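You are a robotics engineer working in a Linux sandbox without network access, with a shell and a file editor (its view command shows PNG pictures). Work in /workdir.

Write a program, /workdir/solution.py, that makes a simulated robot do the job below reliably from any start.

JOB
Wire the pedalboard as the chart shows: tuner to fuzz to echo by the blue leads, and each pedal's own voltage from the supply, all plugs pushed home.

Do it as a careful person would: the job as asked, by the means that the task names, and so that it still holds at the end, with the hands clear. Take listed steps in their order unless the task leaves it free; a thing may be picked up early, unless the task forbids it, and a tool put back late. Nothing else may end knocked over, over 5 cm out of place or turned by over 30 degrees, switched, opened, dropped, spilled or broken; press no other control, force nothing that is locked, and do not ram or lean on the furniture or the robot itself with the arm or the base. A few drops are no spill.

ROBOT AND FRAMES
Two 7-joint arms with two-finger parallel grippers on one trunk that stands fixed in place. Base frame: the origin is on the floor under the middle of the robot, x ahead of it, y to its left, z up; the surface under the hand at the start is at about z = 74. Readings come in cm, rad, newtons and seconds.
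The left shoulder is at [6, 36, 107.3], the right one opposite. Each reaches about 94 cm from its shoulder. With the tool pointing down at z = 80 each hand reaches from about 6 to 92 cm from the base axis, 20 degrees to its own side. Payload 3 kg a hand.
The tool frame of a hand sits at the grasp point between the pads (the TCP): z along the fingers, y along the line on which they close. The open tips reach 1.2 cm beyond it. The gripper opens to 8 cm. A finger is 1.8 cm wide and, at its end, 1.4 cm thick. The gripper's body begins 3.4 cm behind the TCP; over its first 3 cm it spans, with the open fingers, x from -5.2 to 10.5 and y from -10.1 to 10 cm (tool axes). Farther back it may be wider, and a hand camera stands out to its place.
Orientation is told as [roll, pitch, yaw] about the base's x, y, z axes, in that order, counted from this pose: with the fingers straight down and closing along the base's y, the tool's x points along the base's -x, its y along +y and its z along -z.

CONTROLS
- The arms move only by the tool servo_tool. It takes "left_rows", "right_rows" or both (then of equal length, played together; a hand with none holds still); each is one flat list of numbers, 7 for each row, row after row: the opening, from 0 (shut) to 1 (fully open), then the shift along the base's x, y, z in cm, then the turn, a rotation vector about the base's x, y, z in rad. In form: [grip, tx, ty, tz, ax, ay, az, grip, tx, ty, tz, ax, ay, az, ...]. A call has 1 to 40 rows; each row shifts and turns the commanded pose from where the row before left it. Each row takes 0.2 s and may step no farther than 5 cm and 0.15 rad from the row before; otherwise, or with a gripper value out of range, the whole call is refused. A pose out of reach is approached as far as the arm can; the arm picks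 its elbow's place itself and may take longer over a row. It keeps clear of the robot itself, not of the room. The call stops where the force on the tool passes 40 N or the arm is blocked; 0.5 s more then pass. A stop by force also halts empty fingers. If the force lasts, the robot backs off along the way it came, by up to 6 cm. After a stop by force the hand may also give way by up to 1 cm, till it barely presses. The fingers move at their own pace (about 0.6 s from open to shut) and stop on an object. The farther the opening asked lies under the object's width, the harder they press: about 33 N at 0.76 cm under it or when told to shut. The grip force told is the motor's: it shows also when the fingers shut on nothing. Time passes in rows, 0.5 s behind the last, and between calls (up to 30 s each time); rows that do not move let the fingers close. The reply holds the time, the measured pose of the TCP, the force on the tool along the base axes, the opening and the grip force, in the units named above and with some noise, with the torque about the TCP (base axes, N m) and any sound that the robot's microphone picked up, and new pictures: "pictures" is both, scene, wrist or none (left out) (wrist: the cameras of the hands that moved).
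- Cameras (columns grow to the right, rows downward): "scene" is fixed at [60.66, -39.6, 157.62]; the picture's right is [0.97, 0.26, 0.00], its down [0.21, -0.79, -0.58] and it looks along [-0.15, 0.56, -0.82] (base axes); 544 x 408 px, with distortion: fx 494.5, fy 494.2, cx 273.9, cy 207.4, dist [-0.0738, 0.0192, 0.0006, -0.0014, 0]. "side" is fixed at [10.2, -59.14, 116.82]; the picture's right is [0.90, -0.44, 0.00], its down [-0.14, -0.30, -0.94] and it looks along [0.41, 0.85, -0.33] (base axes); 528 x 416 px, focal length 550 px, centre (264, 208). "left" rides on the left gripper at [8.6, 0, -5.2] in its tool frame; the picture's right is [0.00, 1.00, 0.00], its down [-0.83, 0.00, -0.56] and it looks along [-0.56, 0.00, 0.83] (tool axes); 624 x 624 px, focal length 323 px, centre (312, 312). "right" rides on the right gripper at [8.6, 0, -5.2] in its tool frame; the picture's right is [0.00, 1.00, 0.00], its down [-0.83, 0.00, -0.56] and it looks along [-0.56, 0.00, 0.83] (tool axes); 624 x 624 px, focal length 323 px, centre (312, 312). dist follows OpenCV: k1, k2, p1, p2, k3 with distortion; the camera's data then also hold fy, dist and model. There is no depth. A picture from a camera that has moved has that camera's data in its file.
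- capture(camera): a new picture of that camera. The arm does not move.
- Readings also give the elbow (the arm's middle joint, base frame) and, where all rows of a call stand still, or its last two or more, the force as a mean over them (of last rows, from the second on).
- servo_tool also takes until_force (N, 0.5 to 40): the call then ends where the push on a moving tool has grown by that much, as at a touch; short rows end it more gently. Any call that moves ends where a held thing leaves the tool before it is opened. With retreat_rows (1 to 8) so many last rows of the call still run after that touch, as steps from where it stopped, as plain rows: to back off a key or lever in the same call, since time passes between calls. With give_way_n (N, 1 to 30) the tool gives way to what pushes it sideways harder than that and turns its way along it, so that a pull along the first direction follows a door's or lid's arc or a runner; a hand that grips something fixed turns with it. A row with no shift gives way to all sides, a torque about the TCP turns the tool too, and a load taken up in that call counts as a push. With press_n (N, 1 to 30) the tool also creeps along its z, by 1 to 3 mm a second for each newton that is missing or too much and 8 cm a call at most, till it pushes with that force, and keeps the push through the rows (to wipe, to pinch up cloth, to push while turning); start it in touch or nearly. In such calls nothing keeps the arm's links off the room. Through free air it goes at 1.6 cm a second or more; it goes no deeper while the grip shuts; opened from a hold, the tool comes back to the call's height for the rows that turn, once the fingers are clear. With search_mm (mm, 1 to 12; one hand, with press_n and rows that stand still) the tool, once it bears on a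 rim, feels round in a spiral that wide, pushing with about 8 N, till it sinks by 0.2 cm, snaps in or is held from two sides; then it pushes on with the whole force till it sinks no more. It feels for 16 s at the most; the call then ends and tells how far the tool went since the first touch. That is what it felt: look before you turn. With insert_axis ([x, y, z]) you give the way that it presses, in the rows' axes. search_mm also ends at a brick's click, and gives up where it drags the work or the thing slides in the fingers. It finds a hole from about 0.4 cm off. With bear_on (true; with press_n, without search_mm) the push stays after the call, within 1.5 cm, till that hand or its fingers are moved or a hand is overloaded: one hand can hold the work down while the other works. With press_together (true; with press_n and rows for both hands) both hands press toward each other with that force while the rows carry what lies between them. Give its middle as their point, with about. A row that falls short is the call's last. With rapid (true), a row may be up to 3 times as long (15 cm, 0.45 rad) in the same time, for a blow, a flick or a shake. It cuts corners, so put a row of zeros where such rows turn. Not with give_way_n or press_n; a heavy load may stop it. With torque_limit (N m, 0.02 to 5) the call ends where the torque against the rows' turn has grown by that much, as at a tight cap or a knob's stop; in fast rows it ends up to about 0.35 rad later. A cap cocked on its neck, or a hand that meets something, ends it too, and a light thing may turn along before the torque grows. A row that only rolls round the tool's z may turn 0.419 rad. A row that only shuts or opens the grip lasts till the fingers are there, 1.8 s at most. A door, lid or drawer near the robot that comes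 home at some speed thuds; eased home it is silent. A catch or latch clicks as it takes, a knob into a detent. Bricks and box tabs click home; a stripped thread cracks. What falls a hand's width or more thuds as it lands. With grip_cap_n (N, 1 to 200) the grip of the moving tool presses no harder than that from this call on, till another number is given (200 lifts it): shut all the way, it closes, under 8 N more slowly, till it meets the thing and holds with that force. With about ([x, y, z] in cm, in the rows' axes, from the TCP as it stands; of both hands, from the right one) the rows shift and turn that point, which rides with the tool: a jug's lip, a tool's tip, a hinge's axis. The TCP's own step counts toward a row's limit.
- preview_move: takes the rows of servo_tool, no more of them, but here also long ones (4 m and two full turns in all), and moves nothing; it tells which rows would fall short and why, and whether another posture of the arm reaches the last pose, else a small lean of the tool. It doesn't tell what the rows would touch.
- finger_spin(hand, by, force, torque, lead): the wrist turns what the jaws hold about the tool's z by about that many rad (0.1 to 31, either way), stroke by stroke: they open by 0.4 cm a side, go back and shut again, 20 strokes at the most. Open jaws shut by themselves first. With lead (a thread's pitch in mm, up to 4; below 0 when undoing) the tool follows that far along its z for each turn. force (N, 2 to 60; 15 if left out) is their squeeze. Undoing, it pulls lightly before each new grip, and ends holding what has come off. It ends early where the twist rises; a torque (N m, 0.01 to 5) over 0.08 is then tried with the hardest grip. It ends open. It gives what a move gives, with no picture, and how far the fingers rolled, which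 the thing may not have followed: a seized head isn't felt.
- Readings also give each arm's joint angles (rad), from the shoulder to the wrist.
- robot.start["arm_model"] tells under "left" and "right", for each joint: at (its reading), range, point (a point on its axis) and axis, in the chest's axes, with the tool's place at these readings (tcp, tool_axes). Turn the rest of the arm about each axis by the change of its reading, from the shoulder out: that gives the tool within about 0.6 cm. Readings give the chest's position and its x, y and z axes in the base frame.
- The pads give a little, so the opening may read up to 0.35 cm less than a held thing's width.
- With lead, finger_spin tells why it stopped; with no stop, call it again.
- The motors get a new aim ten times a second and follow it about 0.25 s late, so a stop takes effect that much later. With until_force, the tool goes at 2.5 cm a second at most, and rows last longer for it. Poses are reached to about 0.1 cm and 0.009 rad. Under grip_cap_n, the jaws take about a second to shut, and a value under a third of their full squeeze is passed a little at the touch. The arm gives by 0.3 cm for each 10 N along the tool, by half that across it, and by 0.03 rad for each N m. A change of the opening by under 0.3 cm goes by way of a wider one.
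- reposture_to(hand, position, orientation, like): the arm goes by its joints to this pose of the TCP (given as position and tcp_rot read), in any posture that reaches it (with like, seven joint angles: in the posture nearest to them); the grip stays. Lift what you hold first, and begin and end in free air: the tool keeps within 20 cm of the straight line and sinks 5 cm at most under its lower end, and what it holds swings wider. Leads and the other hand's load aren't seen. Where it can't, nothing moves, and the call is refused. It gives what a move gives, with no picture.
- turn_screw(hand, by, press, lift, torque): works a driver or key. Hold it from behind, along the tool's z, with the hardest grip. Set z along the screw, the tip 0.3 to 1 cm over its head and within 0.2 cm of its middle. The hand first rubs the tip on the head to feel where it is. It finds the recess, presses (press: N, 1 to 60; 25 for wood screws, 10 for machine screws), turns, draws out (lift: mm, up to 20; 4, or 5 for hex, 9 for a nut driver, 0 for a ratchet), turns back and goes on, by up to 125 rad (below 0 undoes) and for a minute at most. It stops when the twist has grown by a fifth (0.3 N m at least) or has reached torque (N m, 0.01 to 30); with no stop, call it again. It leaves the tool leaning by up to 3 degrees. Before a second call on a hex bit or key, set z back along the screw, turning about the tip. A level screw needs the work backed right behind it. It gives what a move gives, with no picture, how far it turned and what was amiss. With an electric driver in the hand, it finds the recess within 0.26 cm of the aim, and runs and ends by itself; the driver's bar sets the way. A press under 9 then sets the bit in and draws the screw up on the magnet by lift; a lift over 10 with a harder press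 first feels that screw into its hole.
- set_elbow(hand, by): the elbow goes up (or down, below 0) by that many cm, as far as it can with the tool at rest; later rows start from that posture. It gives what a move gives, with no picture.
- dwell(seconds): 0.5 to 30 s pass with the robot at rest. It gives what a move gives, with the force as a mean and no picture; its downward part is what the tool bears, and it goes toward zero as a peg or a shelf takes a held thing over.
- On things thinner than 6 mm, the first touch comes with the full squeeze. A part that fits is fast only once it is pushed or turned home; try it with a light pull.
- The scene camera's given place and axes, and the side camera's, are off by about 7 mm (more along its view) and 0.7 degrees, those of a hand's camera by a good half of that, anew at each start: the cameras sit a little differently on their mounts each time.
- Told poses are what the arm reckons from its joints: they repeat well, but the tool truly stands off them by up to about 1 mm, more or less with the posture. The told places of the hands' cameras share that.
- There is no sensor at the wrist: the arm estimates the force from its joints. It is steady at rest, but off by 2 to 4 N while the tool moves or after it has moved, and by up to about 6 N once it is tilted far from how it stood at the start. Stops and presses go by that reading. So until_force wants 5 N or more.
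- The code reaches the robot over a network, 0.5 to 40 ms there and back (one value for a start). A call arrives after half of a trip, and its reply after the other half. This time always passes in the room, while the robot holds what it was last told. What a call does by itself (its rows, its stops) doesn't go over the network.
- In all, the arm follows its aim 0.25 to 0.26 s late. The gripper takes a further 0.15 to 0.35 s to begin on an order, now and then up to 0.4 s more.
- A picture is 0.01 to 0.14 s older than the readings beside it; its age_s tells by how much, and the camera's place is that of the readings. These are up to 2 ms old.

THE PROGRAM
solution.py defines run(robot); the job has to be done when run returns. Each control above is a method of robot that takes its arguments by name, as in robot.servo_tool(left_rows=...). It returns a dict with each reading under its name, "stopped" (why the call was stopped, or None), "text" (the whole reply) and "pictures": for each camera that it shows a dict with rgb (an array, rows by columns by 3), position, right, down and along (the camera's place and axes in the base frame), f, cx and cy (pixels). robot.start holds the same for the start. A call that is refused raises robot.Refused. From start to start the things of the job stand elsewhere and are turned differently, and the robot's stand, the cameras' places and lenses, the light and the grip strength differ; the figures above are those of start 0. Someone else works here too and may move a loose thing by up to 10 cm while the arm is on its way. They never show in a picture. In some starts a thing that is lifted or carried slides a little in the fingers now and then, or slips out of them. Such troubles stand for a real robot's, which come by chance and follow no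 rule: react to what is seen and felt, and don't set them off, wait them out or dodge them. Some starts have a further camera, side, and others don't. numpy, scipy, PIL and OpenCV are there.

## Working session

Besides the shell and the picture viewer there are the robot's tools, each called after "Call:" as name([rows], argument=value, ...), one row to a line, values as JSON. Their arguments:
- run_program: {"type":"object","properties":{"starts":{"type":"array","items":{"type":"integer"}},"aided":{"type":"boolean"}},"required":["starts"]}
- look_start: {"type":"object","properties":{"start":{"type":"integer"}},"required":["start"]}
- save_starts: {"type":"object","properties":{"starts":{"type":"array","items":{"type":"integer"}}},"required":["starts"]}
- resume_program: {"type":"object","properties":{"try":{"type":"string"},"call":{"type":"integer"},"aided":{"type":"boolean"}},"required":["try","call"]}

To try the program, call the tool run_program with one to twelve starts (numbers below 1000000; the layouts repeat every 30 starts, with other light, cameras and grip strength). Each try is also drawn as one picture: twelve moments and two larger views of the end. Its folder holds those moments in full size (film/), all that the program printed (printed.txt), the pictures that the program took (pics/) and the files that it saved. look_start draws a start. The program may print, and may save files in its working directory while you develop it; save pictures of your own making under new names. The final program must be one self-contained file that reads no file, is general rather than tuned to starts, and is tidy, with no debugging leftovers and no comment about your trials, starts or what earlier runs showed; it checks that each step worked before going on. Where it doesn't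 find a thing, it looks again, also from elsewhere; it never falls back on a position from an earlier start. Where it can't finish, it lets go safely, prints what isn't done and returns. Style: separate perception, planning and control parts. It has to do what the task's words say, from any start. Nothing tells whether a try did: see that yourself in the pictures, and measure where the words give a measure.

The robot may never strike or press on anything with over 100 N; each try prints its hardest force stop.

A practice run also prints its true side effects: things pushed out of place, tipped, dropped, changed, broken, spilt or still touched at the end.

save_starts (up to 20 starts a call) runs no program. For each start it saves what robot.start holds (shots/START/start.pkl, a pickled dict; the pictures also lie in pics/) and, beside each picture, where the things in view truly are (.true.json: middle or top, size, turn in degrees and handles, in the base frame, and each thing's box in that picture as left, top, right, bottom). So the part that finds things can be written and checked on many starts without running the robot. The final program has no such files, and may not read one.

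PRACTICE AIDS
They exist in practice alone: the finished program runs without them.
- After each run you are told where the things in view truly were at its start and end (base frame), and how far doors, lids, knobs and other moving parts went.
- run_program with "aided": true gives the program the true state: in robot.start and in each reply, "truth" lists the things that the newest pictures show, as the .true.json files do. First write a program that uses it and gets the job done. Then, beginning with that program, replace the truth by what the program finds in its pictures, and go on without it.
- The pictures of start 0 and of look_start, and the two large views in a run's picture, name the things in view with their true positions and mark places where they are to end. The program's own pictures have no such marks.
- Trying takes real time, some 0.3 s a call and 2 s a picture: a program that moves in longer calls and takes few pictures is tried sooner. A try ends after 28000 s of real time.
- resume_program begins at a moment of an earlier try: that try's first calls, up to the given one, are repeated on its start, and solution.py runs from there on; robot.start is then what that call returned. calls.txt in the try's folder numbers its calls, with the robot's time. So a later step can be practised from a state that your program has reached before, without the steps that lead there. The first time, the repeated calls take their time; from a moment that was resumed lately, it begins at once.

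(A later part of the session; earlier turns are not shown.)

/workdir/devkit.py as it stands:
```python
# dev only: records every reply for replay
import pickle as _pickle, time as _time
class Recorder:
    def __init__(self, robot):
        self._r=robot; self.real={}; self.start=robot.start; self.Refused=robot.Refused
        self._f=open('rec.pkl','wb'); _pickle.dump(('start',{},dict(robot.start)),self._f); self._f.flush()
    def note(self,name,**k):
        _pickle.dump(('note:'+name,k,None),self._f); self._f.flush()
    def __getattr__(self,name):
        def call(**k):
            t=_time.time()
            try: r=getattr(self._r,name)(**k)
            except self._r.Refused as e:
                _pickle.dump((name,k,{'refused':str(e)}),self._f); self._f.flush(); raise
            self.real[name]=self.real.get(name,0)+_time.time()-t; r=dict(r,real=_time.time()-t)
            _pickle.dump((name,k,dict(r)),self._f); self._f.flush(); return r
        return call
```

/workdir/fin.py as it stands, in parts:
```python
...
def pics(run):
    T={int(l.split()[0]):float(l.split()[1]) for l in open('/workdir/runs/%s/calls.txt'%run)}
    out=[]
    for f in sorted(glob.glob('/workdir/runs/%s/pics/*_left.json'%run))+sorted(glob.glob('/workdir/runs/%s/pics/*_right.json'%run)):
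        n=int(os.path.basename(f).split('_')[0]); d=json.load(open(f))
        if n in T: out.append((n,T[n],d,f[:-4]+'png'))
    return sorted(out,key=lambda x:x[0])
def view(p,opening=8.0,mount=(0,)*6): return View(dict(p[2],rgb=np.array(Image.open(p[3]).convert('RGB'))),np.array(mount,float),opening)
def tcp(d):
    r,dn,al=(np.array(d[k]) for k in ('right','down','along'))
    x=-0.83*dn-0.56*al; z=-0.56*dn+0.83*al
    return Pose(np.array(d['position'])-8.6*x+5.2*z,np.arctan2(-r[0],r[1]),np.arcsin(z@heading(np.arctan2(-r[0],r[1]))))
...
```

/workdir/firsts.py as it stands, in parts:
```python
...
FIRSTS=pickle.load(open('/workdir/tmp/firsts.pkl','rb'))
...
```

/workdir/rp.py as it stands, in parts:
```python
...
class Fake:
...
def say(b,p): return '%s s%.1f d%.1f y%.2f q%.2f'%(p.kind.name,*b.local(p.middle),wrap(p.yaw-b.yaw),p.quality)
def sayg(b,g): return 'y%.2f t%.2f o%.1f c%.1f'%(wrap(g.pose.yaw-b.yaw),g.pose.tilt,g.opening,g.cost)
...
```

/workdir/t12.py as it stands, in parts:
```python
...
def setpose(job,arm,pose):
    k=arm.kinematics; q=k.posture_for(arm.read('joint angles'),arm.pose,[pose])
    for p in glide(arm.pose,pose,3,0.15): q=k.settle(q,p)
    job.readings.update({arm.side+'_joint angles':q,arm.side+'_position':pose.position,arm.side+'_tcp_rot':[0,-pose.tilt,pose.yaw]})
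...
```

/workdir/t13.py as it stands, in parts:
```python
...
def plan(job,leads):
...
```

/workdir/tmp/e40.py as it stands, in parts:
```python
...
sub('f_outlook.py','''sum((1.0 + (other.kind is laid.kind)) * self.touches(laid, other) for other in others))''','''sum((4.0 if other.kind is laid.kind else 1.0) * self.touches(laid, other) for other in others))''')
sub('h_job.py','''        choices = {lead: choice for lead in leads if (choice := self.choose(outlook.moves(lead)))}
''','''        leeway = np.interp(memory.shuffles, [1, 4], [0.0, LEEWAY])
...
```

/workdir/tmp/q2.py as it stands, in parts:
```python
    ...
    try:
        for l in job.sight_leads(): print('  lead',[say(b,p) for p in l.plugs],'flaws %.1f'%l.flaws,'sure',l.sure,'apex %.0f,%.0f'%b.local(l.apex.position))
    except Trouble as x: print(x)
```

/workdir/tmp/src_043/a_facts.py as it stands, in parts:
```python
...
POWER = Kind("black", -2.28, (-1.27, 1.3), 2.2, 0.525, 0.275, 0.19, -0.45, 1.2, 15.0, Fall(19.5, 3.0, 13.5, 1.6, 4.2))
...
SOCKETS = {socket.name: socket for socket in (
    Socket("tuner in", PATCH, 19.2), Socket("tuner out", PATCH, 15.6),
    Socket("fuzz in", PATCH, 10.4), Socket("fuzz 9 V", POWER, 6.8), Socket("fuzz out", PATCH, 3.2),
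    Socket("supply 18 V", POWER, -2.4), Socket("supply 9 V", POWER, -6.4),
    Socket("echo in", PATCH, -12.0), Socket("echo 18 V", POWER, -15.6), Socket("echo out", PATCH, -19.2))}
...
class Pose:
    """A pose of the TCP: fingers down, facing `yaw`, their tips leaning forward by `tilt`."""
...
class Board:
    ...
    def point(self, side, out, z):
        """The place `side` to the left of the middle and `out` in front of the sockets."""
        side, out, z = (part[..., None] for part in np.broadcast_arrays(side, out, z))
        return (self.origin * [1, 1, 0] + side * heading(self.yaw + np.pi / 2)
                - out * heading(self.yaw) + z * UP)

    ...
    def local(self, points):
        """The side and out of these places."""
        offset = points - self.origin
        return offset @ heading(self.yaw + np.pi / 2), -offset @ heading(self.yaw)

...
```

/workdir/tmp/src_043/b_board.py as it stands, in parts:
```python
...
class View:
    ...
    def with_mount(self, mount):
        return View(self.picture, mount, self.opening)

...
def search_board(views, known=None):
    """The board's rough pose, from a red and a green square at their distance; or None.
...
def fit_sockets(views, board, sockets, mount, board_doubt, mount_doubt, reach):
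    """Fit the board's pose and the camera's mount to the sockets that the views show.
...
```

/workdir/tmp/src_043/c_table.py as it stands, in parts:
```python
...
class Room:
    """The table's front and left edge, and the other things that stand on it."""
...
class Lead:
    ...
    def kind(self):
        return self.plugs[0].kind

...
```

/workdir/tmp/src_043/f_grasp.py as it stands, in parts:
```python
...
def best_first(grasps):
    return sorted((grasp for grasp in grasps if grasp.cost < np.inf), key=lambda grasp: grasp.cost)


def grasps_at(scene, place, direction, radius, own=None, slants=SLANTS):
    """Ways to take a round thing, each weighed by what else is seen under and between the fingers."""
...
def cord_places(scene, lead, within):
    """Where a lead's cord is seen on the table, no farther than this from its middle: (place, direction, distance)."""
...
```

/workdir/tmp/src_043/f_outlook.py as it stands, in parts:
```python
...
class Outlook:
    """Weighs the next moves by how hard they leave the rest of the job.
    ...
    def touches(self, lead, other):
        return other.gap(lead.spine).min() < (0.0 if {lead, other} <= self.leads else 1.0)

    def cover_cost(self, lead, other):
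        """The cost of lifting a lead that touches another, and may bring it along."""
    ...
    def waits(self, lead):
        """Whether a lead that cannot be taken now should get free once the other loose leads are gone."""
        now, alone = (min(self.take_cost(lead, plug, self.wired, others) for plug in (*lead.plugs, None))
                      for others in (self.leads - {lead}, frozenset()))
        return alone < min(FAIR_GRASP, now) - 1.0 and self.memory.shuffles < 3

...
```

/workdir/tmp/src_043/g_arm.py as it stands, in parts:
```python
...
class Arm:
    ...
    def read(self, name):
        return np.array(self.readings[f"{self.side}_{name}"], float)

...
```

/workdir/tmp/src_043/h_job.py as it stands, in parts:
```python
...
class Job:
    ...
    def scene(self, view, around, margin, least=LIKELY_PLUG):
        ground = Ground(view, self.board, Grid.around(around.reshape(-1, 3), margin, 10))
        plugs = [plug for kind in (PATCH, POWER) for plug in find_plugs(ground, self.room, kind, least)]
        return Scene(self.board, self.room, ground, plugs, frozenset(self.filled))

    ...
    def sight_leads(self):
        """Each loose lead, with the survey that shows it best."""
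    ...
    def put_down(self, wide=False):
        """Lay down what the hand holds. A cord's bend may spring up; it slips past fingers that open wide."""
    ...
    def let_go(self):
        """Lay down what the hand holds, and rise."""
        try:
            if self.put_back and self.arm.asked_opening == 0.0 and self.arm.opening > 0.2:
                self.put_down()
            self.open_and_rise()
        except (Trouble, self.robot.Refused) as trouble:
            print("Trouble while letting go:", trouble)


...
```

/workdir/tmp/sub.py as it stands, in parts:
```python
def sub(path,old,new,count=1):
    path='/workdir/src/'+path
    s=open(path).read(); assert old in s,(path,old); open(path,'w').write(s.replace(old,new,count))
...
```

View /workdir/tmp/a.png

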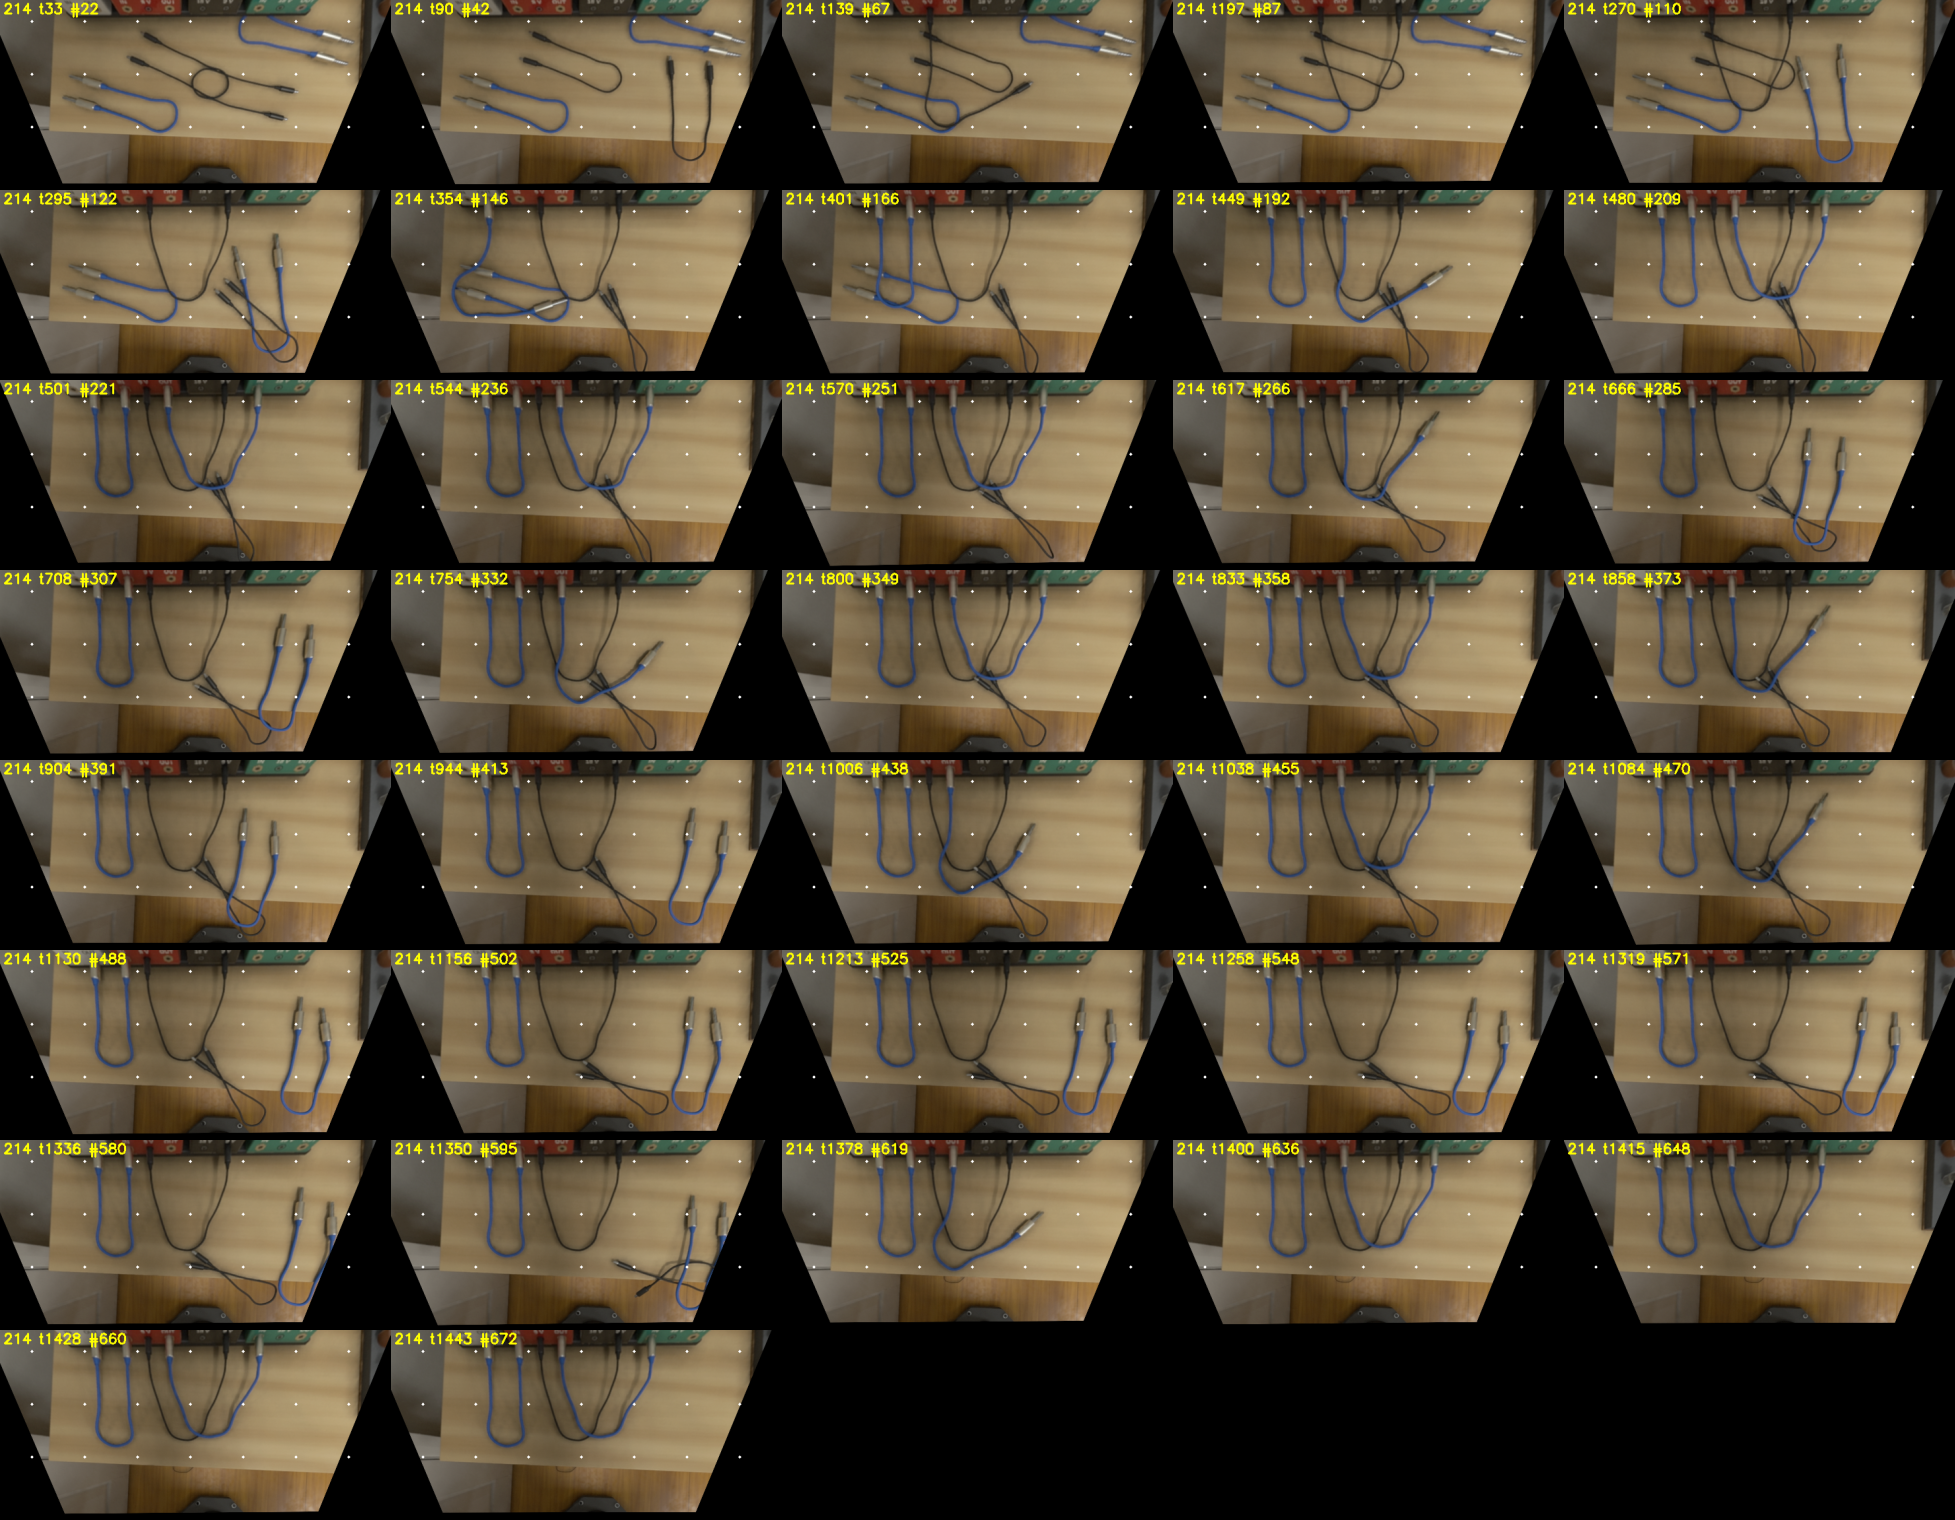

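```bash
cd /workdir && cat firsts.py | head -50; sed -n 1,60p rp.py; cat src/b_board.py | sed -n 1,60p
```

```text
from t12 import *
from ev import events
import pickle,os
def _make():
    out={}
    for run in RUNS:
        b,m,V,T,s=dataset(run); out[int(run.split('start')[1])]=((b.origin,b.yaw),[(v.picture,m,v.opening) for v in (V['survey'][1],V['survey'][0],V['survey'][2])],{k:v for k,v in s.items() if k!='pictures'})
    for n in (11,14,15,19,21,23,25,26,29):
        b,E,R=events('018_start%d'%n); m=[k for a,k,r in R if a=='note:end'][0]['mounts'][0]
        out[n]=((b.origin,b.yaw),[(e['view'].picture,m,e['opening']) for e in E[-3:]],{k:v for k,v in R[0][2].items() if k!='pictures'})
    pickle.dump(out,open('/workdir/tmp/firsts.pkl','wb'))
if not os.path.exists('/workdir/tmp/firsts.pkl'): _make()
FIRSTS=pickle.load(open('/workdir/tmp/firsts.pkl','rb'))
def first(n):
    b,V,s=FIRSTS[n]; b=Board(*b); V=[View(*v) for v in V]; job=Job(Fake(s)); job.board=b; job.room=Room(V,b)
    setpose(job,job.right,Pose(np.array([42,-32,111.]),0.)); setpose(job,job.left,Pose(b.point(0,12,101),b.yaw,-0.15))
    def surveys():
        for v in V: yield job.scene(v,b.point([-38,38],[[0],[30]],0),1.0)
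    job.surveys=surveys
    return job
from ev import *
np.set_printoptions(legacy='1.25',precision=2,suppress=True,linewidth=200)
class Fake:
    Refused=KeyError
    def __init__(s,st): s.start=st
_cache={}
def state(run,t):
    """a Job as it stood at the capture nearest t, and that capture"""
    if run not in _cache:
        b,E,R=events(run); _cache[run]=(b,E,R,Room([e['view'] for e in E[:3]],b))
    b,E,R,room=_cache[run]; e=min(E,key=lambda e:abs(e['t']-t))
    job=Job(Fake(R[0][2])); job.board=b; job.room=room; target=None
    for n,k,r in R[1:e['i']+1]:
        if n.startswith('note:Taking') and 'better' not in n: target=[s for s in SOCKETS.values() if ' to '+s.name+' with' in n][0]
        if n.startswith('note:Laying'): target=[s for s in SOCKETS.values() if ' in '+s.name+' again' in n][0]; job.filled=[s for s in job.filled if s is not target]
        if n.startswith('note:  push True'): job.filled+=[target]*(target not in job.filled)
        if n.startswith('note:') and 'filled' in k and not n.startswith(('note:  push True','note:Laying')): job.filled=[SOCKETS[x] for x in k["filled"]]
        if r: job.readings.update({a:v for a,v in r.items() if a!='pictures'})
    job.target=target
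    return job,e
def survey_scene(job,e): return job.scene(e['view'],job.board.point([-38,38],[[0],[30]],0),1.0)
def near_scene(job,e): return job.scene(e['view'],e['pose'].position-5*heading(e['pose'].yaw),9.0,least=0.5)
def say(b,p): return '%s s%.1f d%.1f y%.2f q%.2f'%(p.kind.name,*b.local(p.middle),wrap(p.yaw-b.yaw),p.quality)
def sayg(b,g): return 'y%.2f t%.2f o%.1f c%.1f'%(wrap(g.pose.yaw-b.yaw),g.pose.tilt,g.opening,g.cost)
if __name__=='__main__':
    import sys
    for arg in sys.argv[1:]:
        run,ts=arg.split(':')
        for t in ts.split(','):
            job,e=state(run,float(t)); b=job.board
            sc=survey_scene(job,e) if e['pose'].position[2]>95 else near_scene(job,e)
            print(run,t,[s.name for s in job.filled])
            for p in sc.plugs: print('  ',say(b,p),[sayg(b,g) for g in plug_grasps(sc,p)[:3]])
# ======================================================================================
# Perception: cameras and the board
# ======================================================================================

class View:
    """A picture and the place of its camera, corrected by how the camera sits on its mount."""

    def __init__(self, picture, mount=(0,) * 6, opening=None):
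        self.picture, self.opening = picture, opening
        self.rgb = picture["rgb"]
        told = Rotation.from_matrix(np.array([picture[axis] for axis in ("right", "down", "along")]).T)
        self.position = np.array(picture["position"]) + told.apply(mount[:3])
        self.axes = (told * Rotation.from_rotvec(mount[3:])).as_matrix()
        self.focal = np.array([picture["f"], picture.get("fy", picture["f"])])
        self.centre = np.array([picture["cx"], picture["cy"]]) - 0.5
        self.distortion = np.array(picture.get("dist", [0.0] * 5))

    def with_mount(self, mount):
        return View(self.picture, mount, self.opening)

    def project(self, points):
        """The pixels of these places; far outside the picture for what lies behind the camera."""
        seen = (points - self.position) @ self.axes
        flat = np.clip(seen[..., :2] / np.maximum(seen[..., 2:], 1e-3), -1.5, 1.5)
        radial = (flat ** 2).sum(-1, keepdims=True)
        k1, k2 = self.distortion[:2]
        return flat * (1 + k1 * radial + k2 * radial ** 2) * self.focal + self.centre

    def on_level(self, pixels, z):
        """Where the rays of these pixels meet the height z."""
        lens = np.array([[self.focal[0], 0, self.centre[0]], [0, self.focal[1], self.centre[1]], [0, 0, 1]])
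        flat = cv2.undistortPoints(np.float64(pixels).reshape(-1, 1, 2), lens, self.distortion)[:, 0]
        rays = np.c_[flat, np.ones(len(flat))] @ self.axes.T
        return self.position + rays * (z - self.position[2]) / np.minimum(rays[:, 2:], -1e-3)

    def cast(self, points, z):
        """The places at the height z that these places hide."""
        rays = points - self.position
        return self.position + rays * (z - self.position[2]) / rays[..., 2:]

    def sample(self, image, points):
        return cv2.remap(image, np.float32(self.project(points)), None, cv2.INTER_LINEAR)

    def shows(self, points):
        """Whether these places lie in the picture and are not hidden by the camera's own hand."""
        column, row = np.moveaxis(self.project(points), -1, 0)
        height, width = self.rgb.shape[:2]
        inside = (column > 1) & (column < width - 2) & (row > 1) & (row < height - 2)
        if self.opening is None:
            return inside
        across, down = (column - self.centre[0]) / self.focal[0], (row - self.centre[1]) / self.focal[1]
        between_fingers = (abs(across) < self.opening / 23 - 0.015) & (down < 0.79)
        return inside & ((down < 0.26) | between_fingers)


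def pedal_colours(view):
    """Masks of the fuzz's red and of the echo's green."""
    red, green, blue = np.moveaxis(cv2.GaussianBlur(np.float32(view.rgb), (0, 0), 1) + 4, -1, 0)
    return ((red > 2.3 * green) & (red > 2 * blue) & (blue > 0.5 * green),
            (green > 1.5 * red) & (green > blue))
```

```bash
cd /workdir && cat > tmp/f214.py <<'E'
import sys; sys.path.insert(0,'/workdir')
import fin
from t13 import *
run='039_start214'; P=fin.pics(run)
def job_at(n,filled,laid=()):
    s=FIRSTS[4][2]; job=Job(Fake(s))
    V=[fin.view(p) for p in P[1:9]]
    b=search_board(V[:3]); b,m,ag=fit_sockets(V[3:8],b,list(SOCKETS.values()),np.zeros(6),[1,1,.05,.05],[0.4,0.4,0.5,0.008,0.008,0.008],1.0)
    job.board=b; job.room=Room([v.with_mount(m) for v in V[:3]],b); job.filled=[SOCKETS[x] for x in filled]; job.memory.laid=list(laid)
    setpose(job,job.right,Pose(np.array([34,-42,111.]),0.)); setpose(job,job.left,Pose(b.point(0,12,101),b.yaw,-0.15))
    k=[p[0] for p in P].index(n); vs=[fin.view(p,mount=m) for p in P[k:k+3] if fin.tcp(p[2]).position[2]>100 and p[0]-n<8]
    job.surveys=lambda:(job.scene(v,b.point([-38,38],[[0],[30]],0),1.0) for v in vs)
    return job
B=['fuzz 9 V','supply 9 V']; A=['tuner out','fuzz in']; C=['fuzz out','echo in']
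STATES={122:B,166:B+A,209:B+A+C,413:B+A,548:B+A,571:B+A}
if __name__=='__main__':
  for n in map(int,sys.argv[1:] or STATES):
    job=job_at(n,STATES[n]); leads=job.sight_leads(); b=job.board
    print(n,plan(job,leads))
    o=Outlook(next(iter(leads.values())),leads,job.memory)
    for l in leads:
        if l.kind is POWER:
            print('  ',[say(b,p) for p in l.plugs],'flaws %.1f'%l.flaws,'sure',l.sure,'waits',o.waits(l),'edge',b.local(np.array([job.room.front,b.origin[1],0]))[1].round(1))
            for place,d,off in cord_places(leads[l],l,33):
                print('     ',np.round(b.local(place),1),round(off,1),[sayg(b,g) for f in (d,d+np.pi) for g in best_first(grasps_at(leads[l],place,f,l.kind.cord_radius))[:1]])
E
python tmp/f214.py
```

```text
122 u2u2a2 L20 R-28 l 8.4 blue 18,12 c0.0>fuzz in land 16 3s | lay(-6,17)>-26[2.0 0.6] B-1(-9,10)[0.0 0.4 0.4] D-1(-23,9)[0.7 0.0 0.1]
   ['black s-8.4 d14.6 y0.81 q0.68', 'black s-6.4 d16.6 y0.82 q0.80'] flaws 6.4 sure False waits False edge 22.1
      [-11.4  17.4] 15.0 ['y-2.45 t0.00 o2.0 c4.9', 'y0.70 t0.00 o2.0 c4.9']
      [-12.3  18.2] 13.8 ['y-1.81 t0.00 o2.8 c4.4', 'y1.33 t0.00 o2.8 c4.4']
      [-13.1  19. ] 12.6 ['y-1.37 t0.00 o4.0 c1.5', 'y1.78 t0.00 o4.0 c1.5']
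      [-14.1  19.8] 11.4 ['y-2.27 t0.00 o1.7 c1.1', 'y0.87 t0.00 o1.7 c1.1']
      [-15.   20.6] 10.2 ['y-2.30 t0.00 o1.7 c0.3', 'y0.84 t0.00 o1.7 c0.3']
      [-15.9  21.4] 9.0 ['y-1.61 t0.00 o3.3 c1.7', 'y1.54 t0.00 o3.3 c1.7']
      [-16.7  22.2] 7.8 ['y-1.50 t0.00 o3.3 c3.1', 'y1.65 t0.00 o3.3 c3.1']
      [-11.6  21.8] 11.4 ['y0.35 t0.00 o2.4 c5.3', 'y-2.79 t0.00 o2.4 c5.3']
      [-10.8  20.9] 12.6 ['y0.70 t0.00 o1.1 c4.6', 'y-2.44 t0.00 o1.1 c4.6']
      [-10.  20.] 13.8 ['y0.76 t0.00 o1.1 c2.4', 'y-2.38 t0.00 o1.1 c2.4']
166 u2a1? L20 R-28 l 5.1 blue 19,16 c0.1>fuzz out land -7 1s | lay(-8,21)>-22[0.0 1.0] D-1(-19,9)[0.0 0.0 0.1]
   ['black s-8.0 d21.1 y-2.37 q0.81'] flaws 8.1 sure True waits False edge 22.1
      [-5.1 18.2] 14.7 ['y0.00 t0.00 o3.3 c9.3', 'y-2.79 t0.00 o2.4 c9.4']
      [-4.5 17.2] 13.5 ['y1.27 t0.00 o3.3 c10.6', 'y-1.87 t0.00 o3.3 c10.6']
      [-3.8 16.2] 12.3 []
      [-3.3 15.1] 11.1 []
      [-3.4 13.9] 9.9 []
      [-3.9 12.8] 8.7 []
      [-4.4 11.8] 7.5 []
      [-5.  10.7] 6.3 []
      [-5.7  9.8] 5.1 []
      [-6.3  8.7] 3.9 []
      [-6.9  7.7] 2.7 []
      [-7.4  6.6] 1.5 []
      [-7.9  5.5] 0.3 []
      [-8.4  4.4] 0.9 []
      [-8.8  3.3] 2.1 []
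      [-9.   2.1] 3.3 []
      [-8.7  0.9] 4.5 []
209 a1? L20 R-28 l 12.9 black -7,21 c2.9>echo 18 V land -4 0s | 
   ['black s-7.7 d21.1 y-2.47 q0.77'] flaws 8.9 sure True waits False edge 22.1
      [-5.2 17.9] 14.7 []
      [-4.4 17. ] 13.5 []
      [-3.1 15. ] 11.1 []
      [-3.3 13.9] 9.9 []
      [-3.8 12.8] 8.7 []
      [-4.3 11.7] 7.5 []
      [-5.  10.7] 6.3 []
      [-5.7  9.7] 5.1 []
      [-6.3  8.7] 3.9 []
      [-6.8  7.6] 2.7 []
      [-7.4  6.5] 1.5 []
      [-7.9  5.4] 0.3 []
      [-8.4  4.3] 0.9 []
      [-8.7  3.2] 2.1 []
      [-8.8  2. ] 3.3 []
      [-8.8  0.8] 4.5 []
413 u2a1? L20 R-28 l 4.7 blue -21,10 c0.1>fuzz out land -7 1s | lay(-6,21)>-22[0.4 0.9] D-1(-19,9)[0.0 0.0 0.1]
   ['black s-6.3 d21.1 y-2.30 q0.74'] flaws 6.5 sure True waits False edge 22.1
      [-3.1 18.6] 14.7 ['y1.13 t0.00 o1.1 c4.6', 'y-2.01 t0.00 o1.1 c4.6']
      [-2. 18.] 13.5 []
      [ 0.1 17. ] 11.1 []
      [ 1.3 16.9] 9.9 []
      [ 2.5 16.6] 8.7 []
      [ 3.6 16.1] 7.5 []
      [ 4.3 15.2] 6.3 []
      [ 4.8 14.1] 5.1 []
      [ 5.2 13. ] 3.9 []
      [ 5.5 11.8] 2.7 []
      [ 5.9 10.7] 1.5 []
      [6.3 9.5] 0.3 []
      [6.6 8.4] 0.9 []
      [6.9 7.2] 2.1 []
      [7.2 6.1] 3.3 []
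      [7.5 4.9] 4.5 []
      [7.6 3.7] 5.7 []
      [7.8 2.5] 6.9 []
      [7.9 1.3] 8.1 []
548 u2a1? L20 R-28 l 9.5 blue -21,10 c0.1>LAY land -22 2s | lay(-1,20)>20[0.8 0.1] B-1(-21,9)[0.2 0.0 0.4] D-1(23,9)[1.0 0.1 0.1]
   ['black s-1.3 d20.1 y1.44 q0.78'] flaws 6.0 sure True waits False edge 22.1
      [-5.3 20.7] 14.7 ['y-1.26 t0.00 o3.3 c8.9', 'y1.88 t0.00 o3.3 c8.9']
      [-6.4 21.2] 13.5 ['y-1.40 t0.00 o2.8 c7.5', 'y1.74 t0.00 o2.8 c7.5']
      [-7.5 21.6] 12.3 ['y-2.24 t0.00 o2.4 c7.6', 'y0.90 t0.00 o2.4 c7.6']
      [-8.7 22. ] 11.1 ['y-1.17 t0.00 o3.3 c6.8', 'y1.98 t0.00 o3.3 c6.8']
      [-6.2 21.4] 12.9 ['y1.54 t0.00 o3.3 c5.3', 'y-1.60 t0.00 o3.3 c5.3']
      [-5.2 20.7] 14.1 ['y1.82 t0.00 o4.0 c8.1', 'y-1.33 t0.00 o4.0 c8.1']
571 u2a1? L20 R-28 l 9.5 blue -21,10 c0.1>LAY land -22 2s | lay(-1,20)>20[0.8 0.1] B-1(-21,9)[0.2 0.0 0.4] D-1(23,9)[1.0 0.1 0.1]
   ['black s-1.3 d20.0 y1.43 q0.78'] flaws 5.9 sure True waits False edge 22.1
      [-5.3 20.8] 14.7 ['y-1.24 t0.00 o3.3 c8.4', 'y1.90 t0.00 o3.3 c8.4']
      [-6.4 21.2] 13.5 ['y-1.45 t0.00 o2.8 c6.1', 'y1.69 t0.00 o2.8 c6.1']
      [-7.5 21.6] 12.3 ['y-2.16 t0.00 o2.4 c7.2', 'y0.98 t0.00 o2.4 c7.2']
      [-8.7 21.9] 11.1 ['y-2.65 t0.00 o4.0 c7.0', 'y0.49 t0.00 o4.0 c7.0']
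      [-9.8 22.1] 9.9 ['y-1.08 t0.00 o3.3 c4.0', 'y2.06 t0.00 o3.3 c4.0']
      [-6.4 21.5] 12.9 ['y1.53 t0.00 o3.3 c6.3', 'y-1.61 t0.00 o3.3 c6.3']
      [-5.5 20.8] 14.1 ['y1.80 t0.00 o4.0 c6.9', 'y-1.34 t0.00 o4.0 c6.9']
```

```bash
cd /workdir && python - <<'E'
import sys; sys.path.insert(0,'tmp')
from sub import *
sub('h_job.py','''            if self.put_back and self.arm.asked_opening == 0.0 and self.arm.opening > 0.2:
                self.put_down()
''','''            if self.put_back and self.arm.asked_opening == 0.0:
                if self.arm.opening > 0.2:
                    self.put_down()
                else:
                    self.memory.laid.clear()      # the lead has slipped out and may lie on any other
''')
E
python build.py && cat > tmp/f214b.py <<'E'
exec(open('/workdir/tmp/f214.py').read().split("if __name__")[0])
for laid,sh in (([-22,-21],1),([],1)):
    job=job_at(122,B,laid); job.memory.shuffles=sh; leads=job.sight_leads(); print(laid,plan(job,leads))
    o=Outlook(next(iter(leads.values())),leads,job.memory)
    print([(l.kind.name,m.kind.name,o.cover_cost(l,m)) for l in leads for m in leads if l is not m and o.touches(l,m)])
E
python tmp/f214b.py; cat build.py
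```

```text
[-22, -21] u2u2a2 L20 R-28 l 8.4 blue 18,12 c0.0>fuzz in land 16 3s | lay(-6,17)>-26[2.0 0.6] B-1(-9,10)[0.0 0.4 0.4] D-1(-23,9)[0.7 0.0 0.1]
[('blue', 'black', 6.0), ('black', 'blue', 0.0)]
[] u2u2a2 L20 R-28 l 8.4 blue 18,12 c0.0>fuzz in land 16 3s | lay(-6,17)>-26[2.0 0.6] B-1(-9,10)[0.0 0.4 0.4] D-1(-23,9)[0.7 0.0 0.1]
[('blue', 'black', 6.0), ('black', 'blue', 0.0)]
import sys,glob
parts=[open(f).read().strip('\n') for f in sorted(glob.glob('/workdir/src/*.py'))]
text='\n\n\n'.join(parts)+'\n'
open('/workdir/lib.py','w').write(text)
if len(sys.argv)>1 and sys.argv[1]!='final':
    text+='\n\n'+open('/workdir/devkit.py').read()+'\n\n'+open('/workdir/'+sys.argv[1]).read()
if len(sys.argv)>1: open('/workdir/solution.py','w').write(text)
```

```bash
cd /workdir && sed -i 's/(\[-22,-21\],1)/([-24,-12.5],1)/' tmp/f214b.py && python tmp/f214b.py
```

```text
[-24, -12.5] u2u2a2 L20 R-28 l 11.2 blue -10,12 c0.4>tuner out land 13 3s | lay(-8,15)>-22[1.5 0.6] B-1(21,15)[0.2 0.8 0.4] D-1(-19,9)[0.0 0.0 0.1]
[('blue', 'black', 0.5), ('black', 'blue', 6.0)]
[] u2u2a2 L20 R-28 l 8.4 blue 18,12 c0.0>fuzz in land 16 3s | lay(-6,17)>-26[2.0 0.6] B-1(-9,10)[0.0 0.4 0.4] D-1(-23,9)[0.7 0.0 0.1]
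[('blue', 'black', 6.0), ('black', 'blue', 0.0)]
```

```bash
cd /workdir && python build.py final && awk 'length>120' solution.py | wc -l && (python -m pyflakes solution.py 2>/dev/null; python -c "import ast;ast.parse(open('solution.py').read())"); grep -nE "open\(|pickle|truth|trial|start [0-9]" solution.py; md5sum solution.py; cp solution.py tmp/final_044.py; rm -rf tmp/src_044; cp -r src tmp/src_044
```

```text
0
be5f7c947dad6c31fbe835808a073845  solution.py
```

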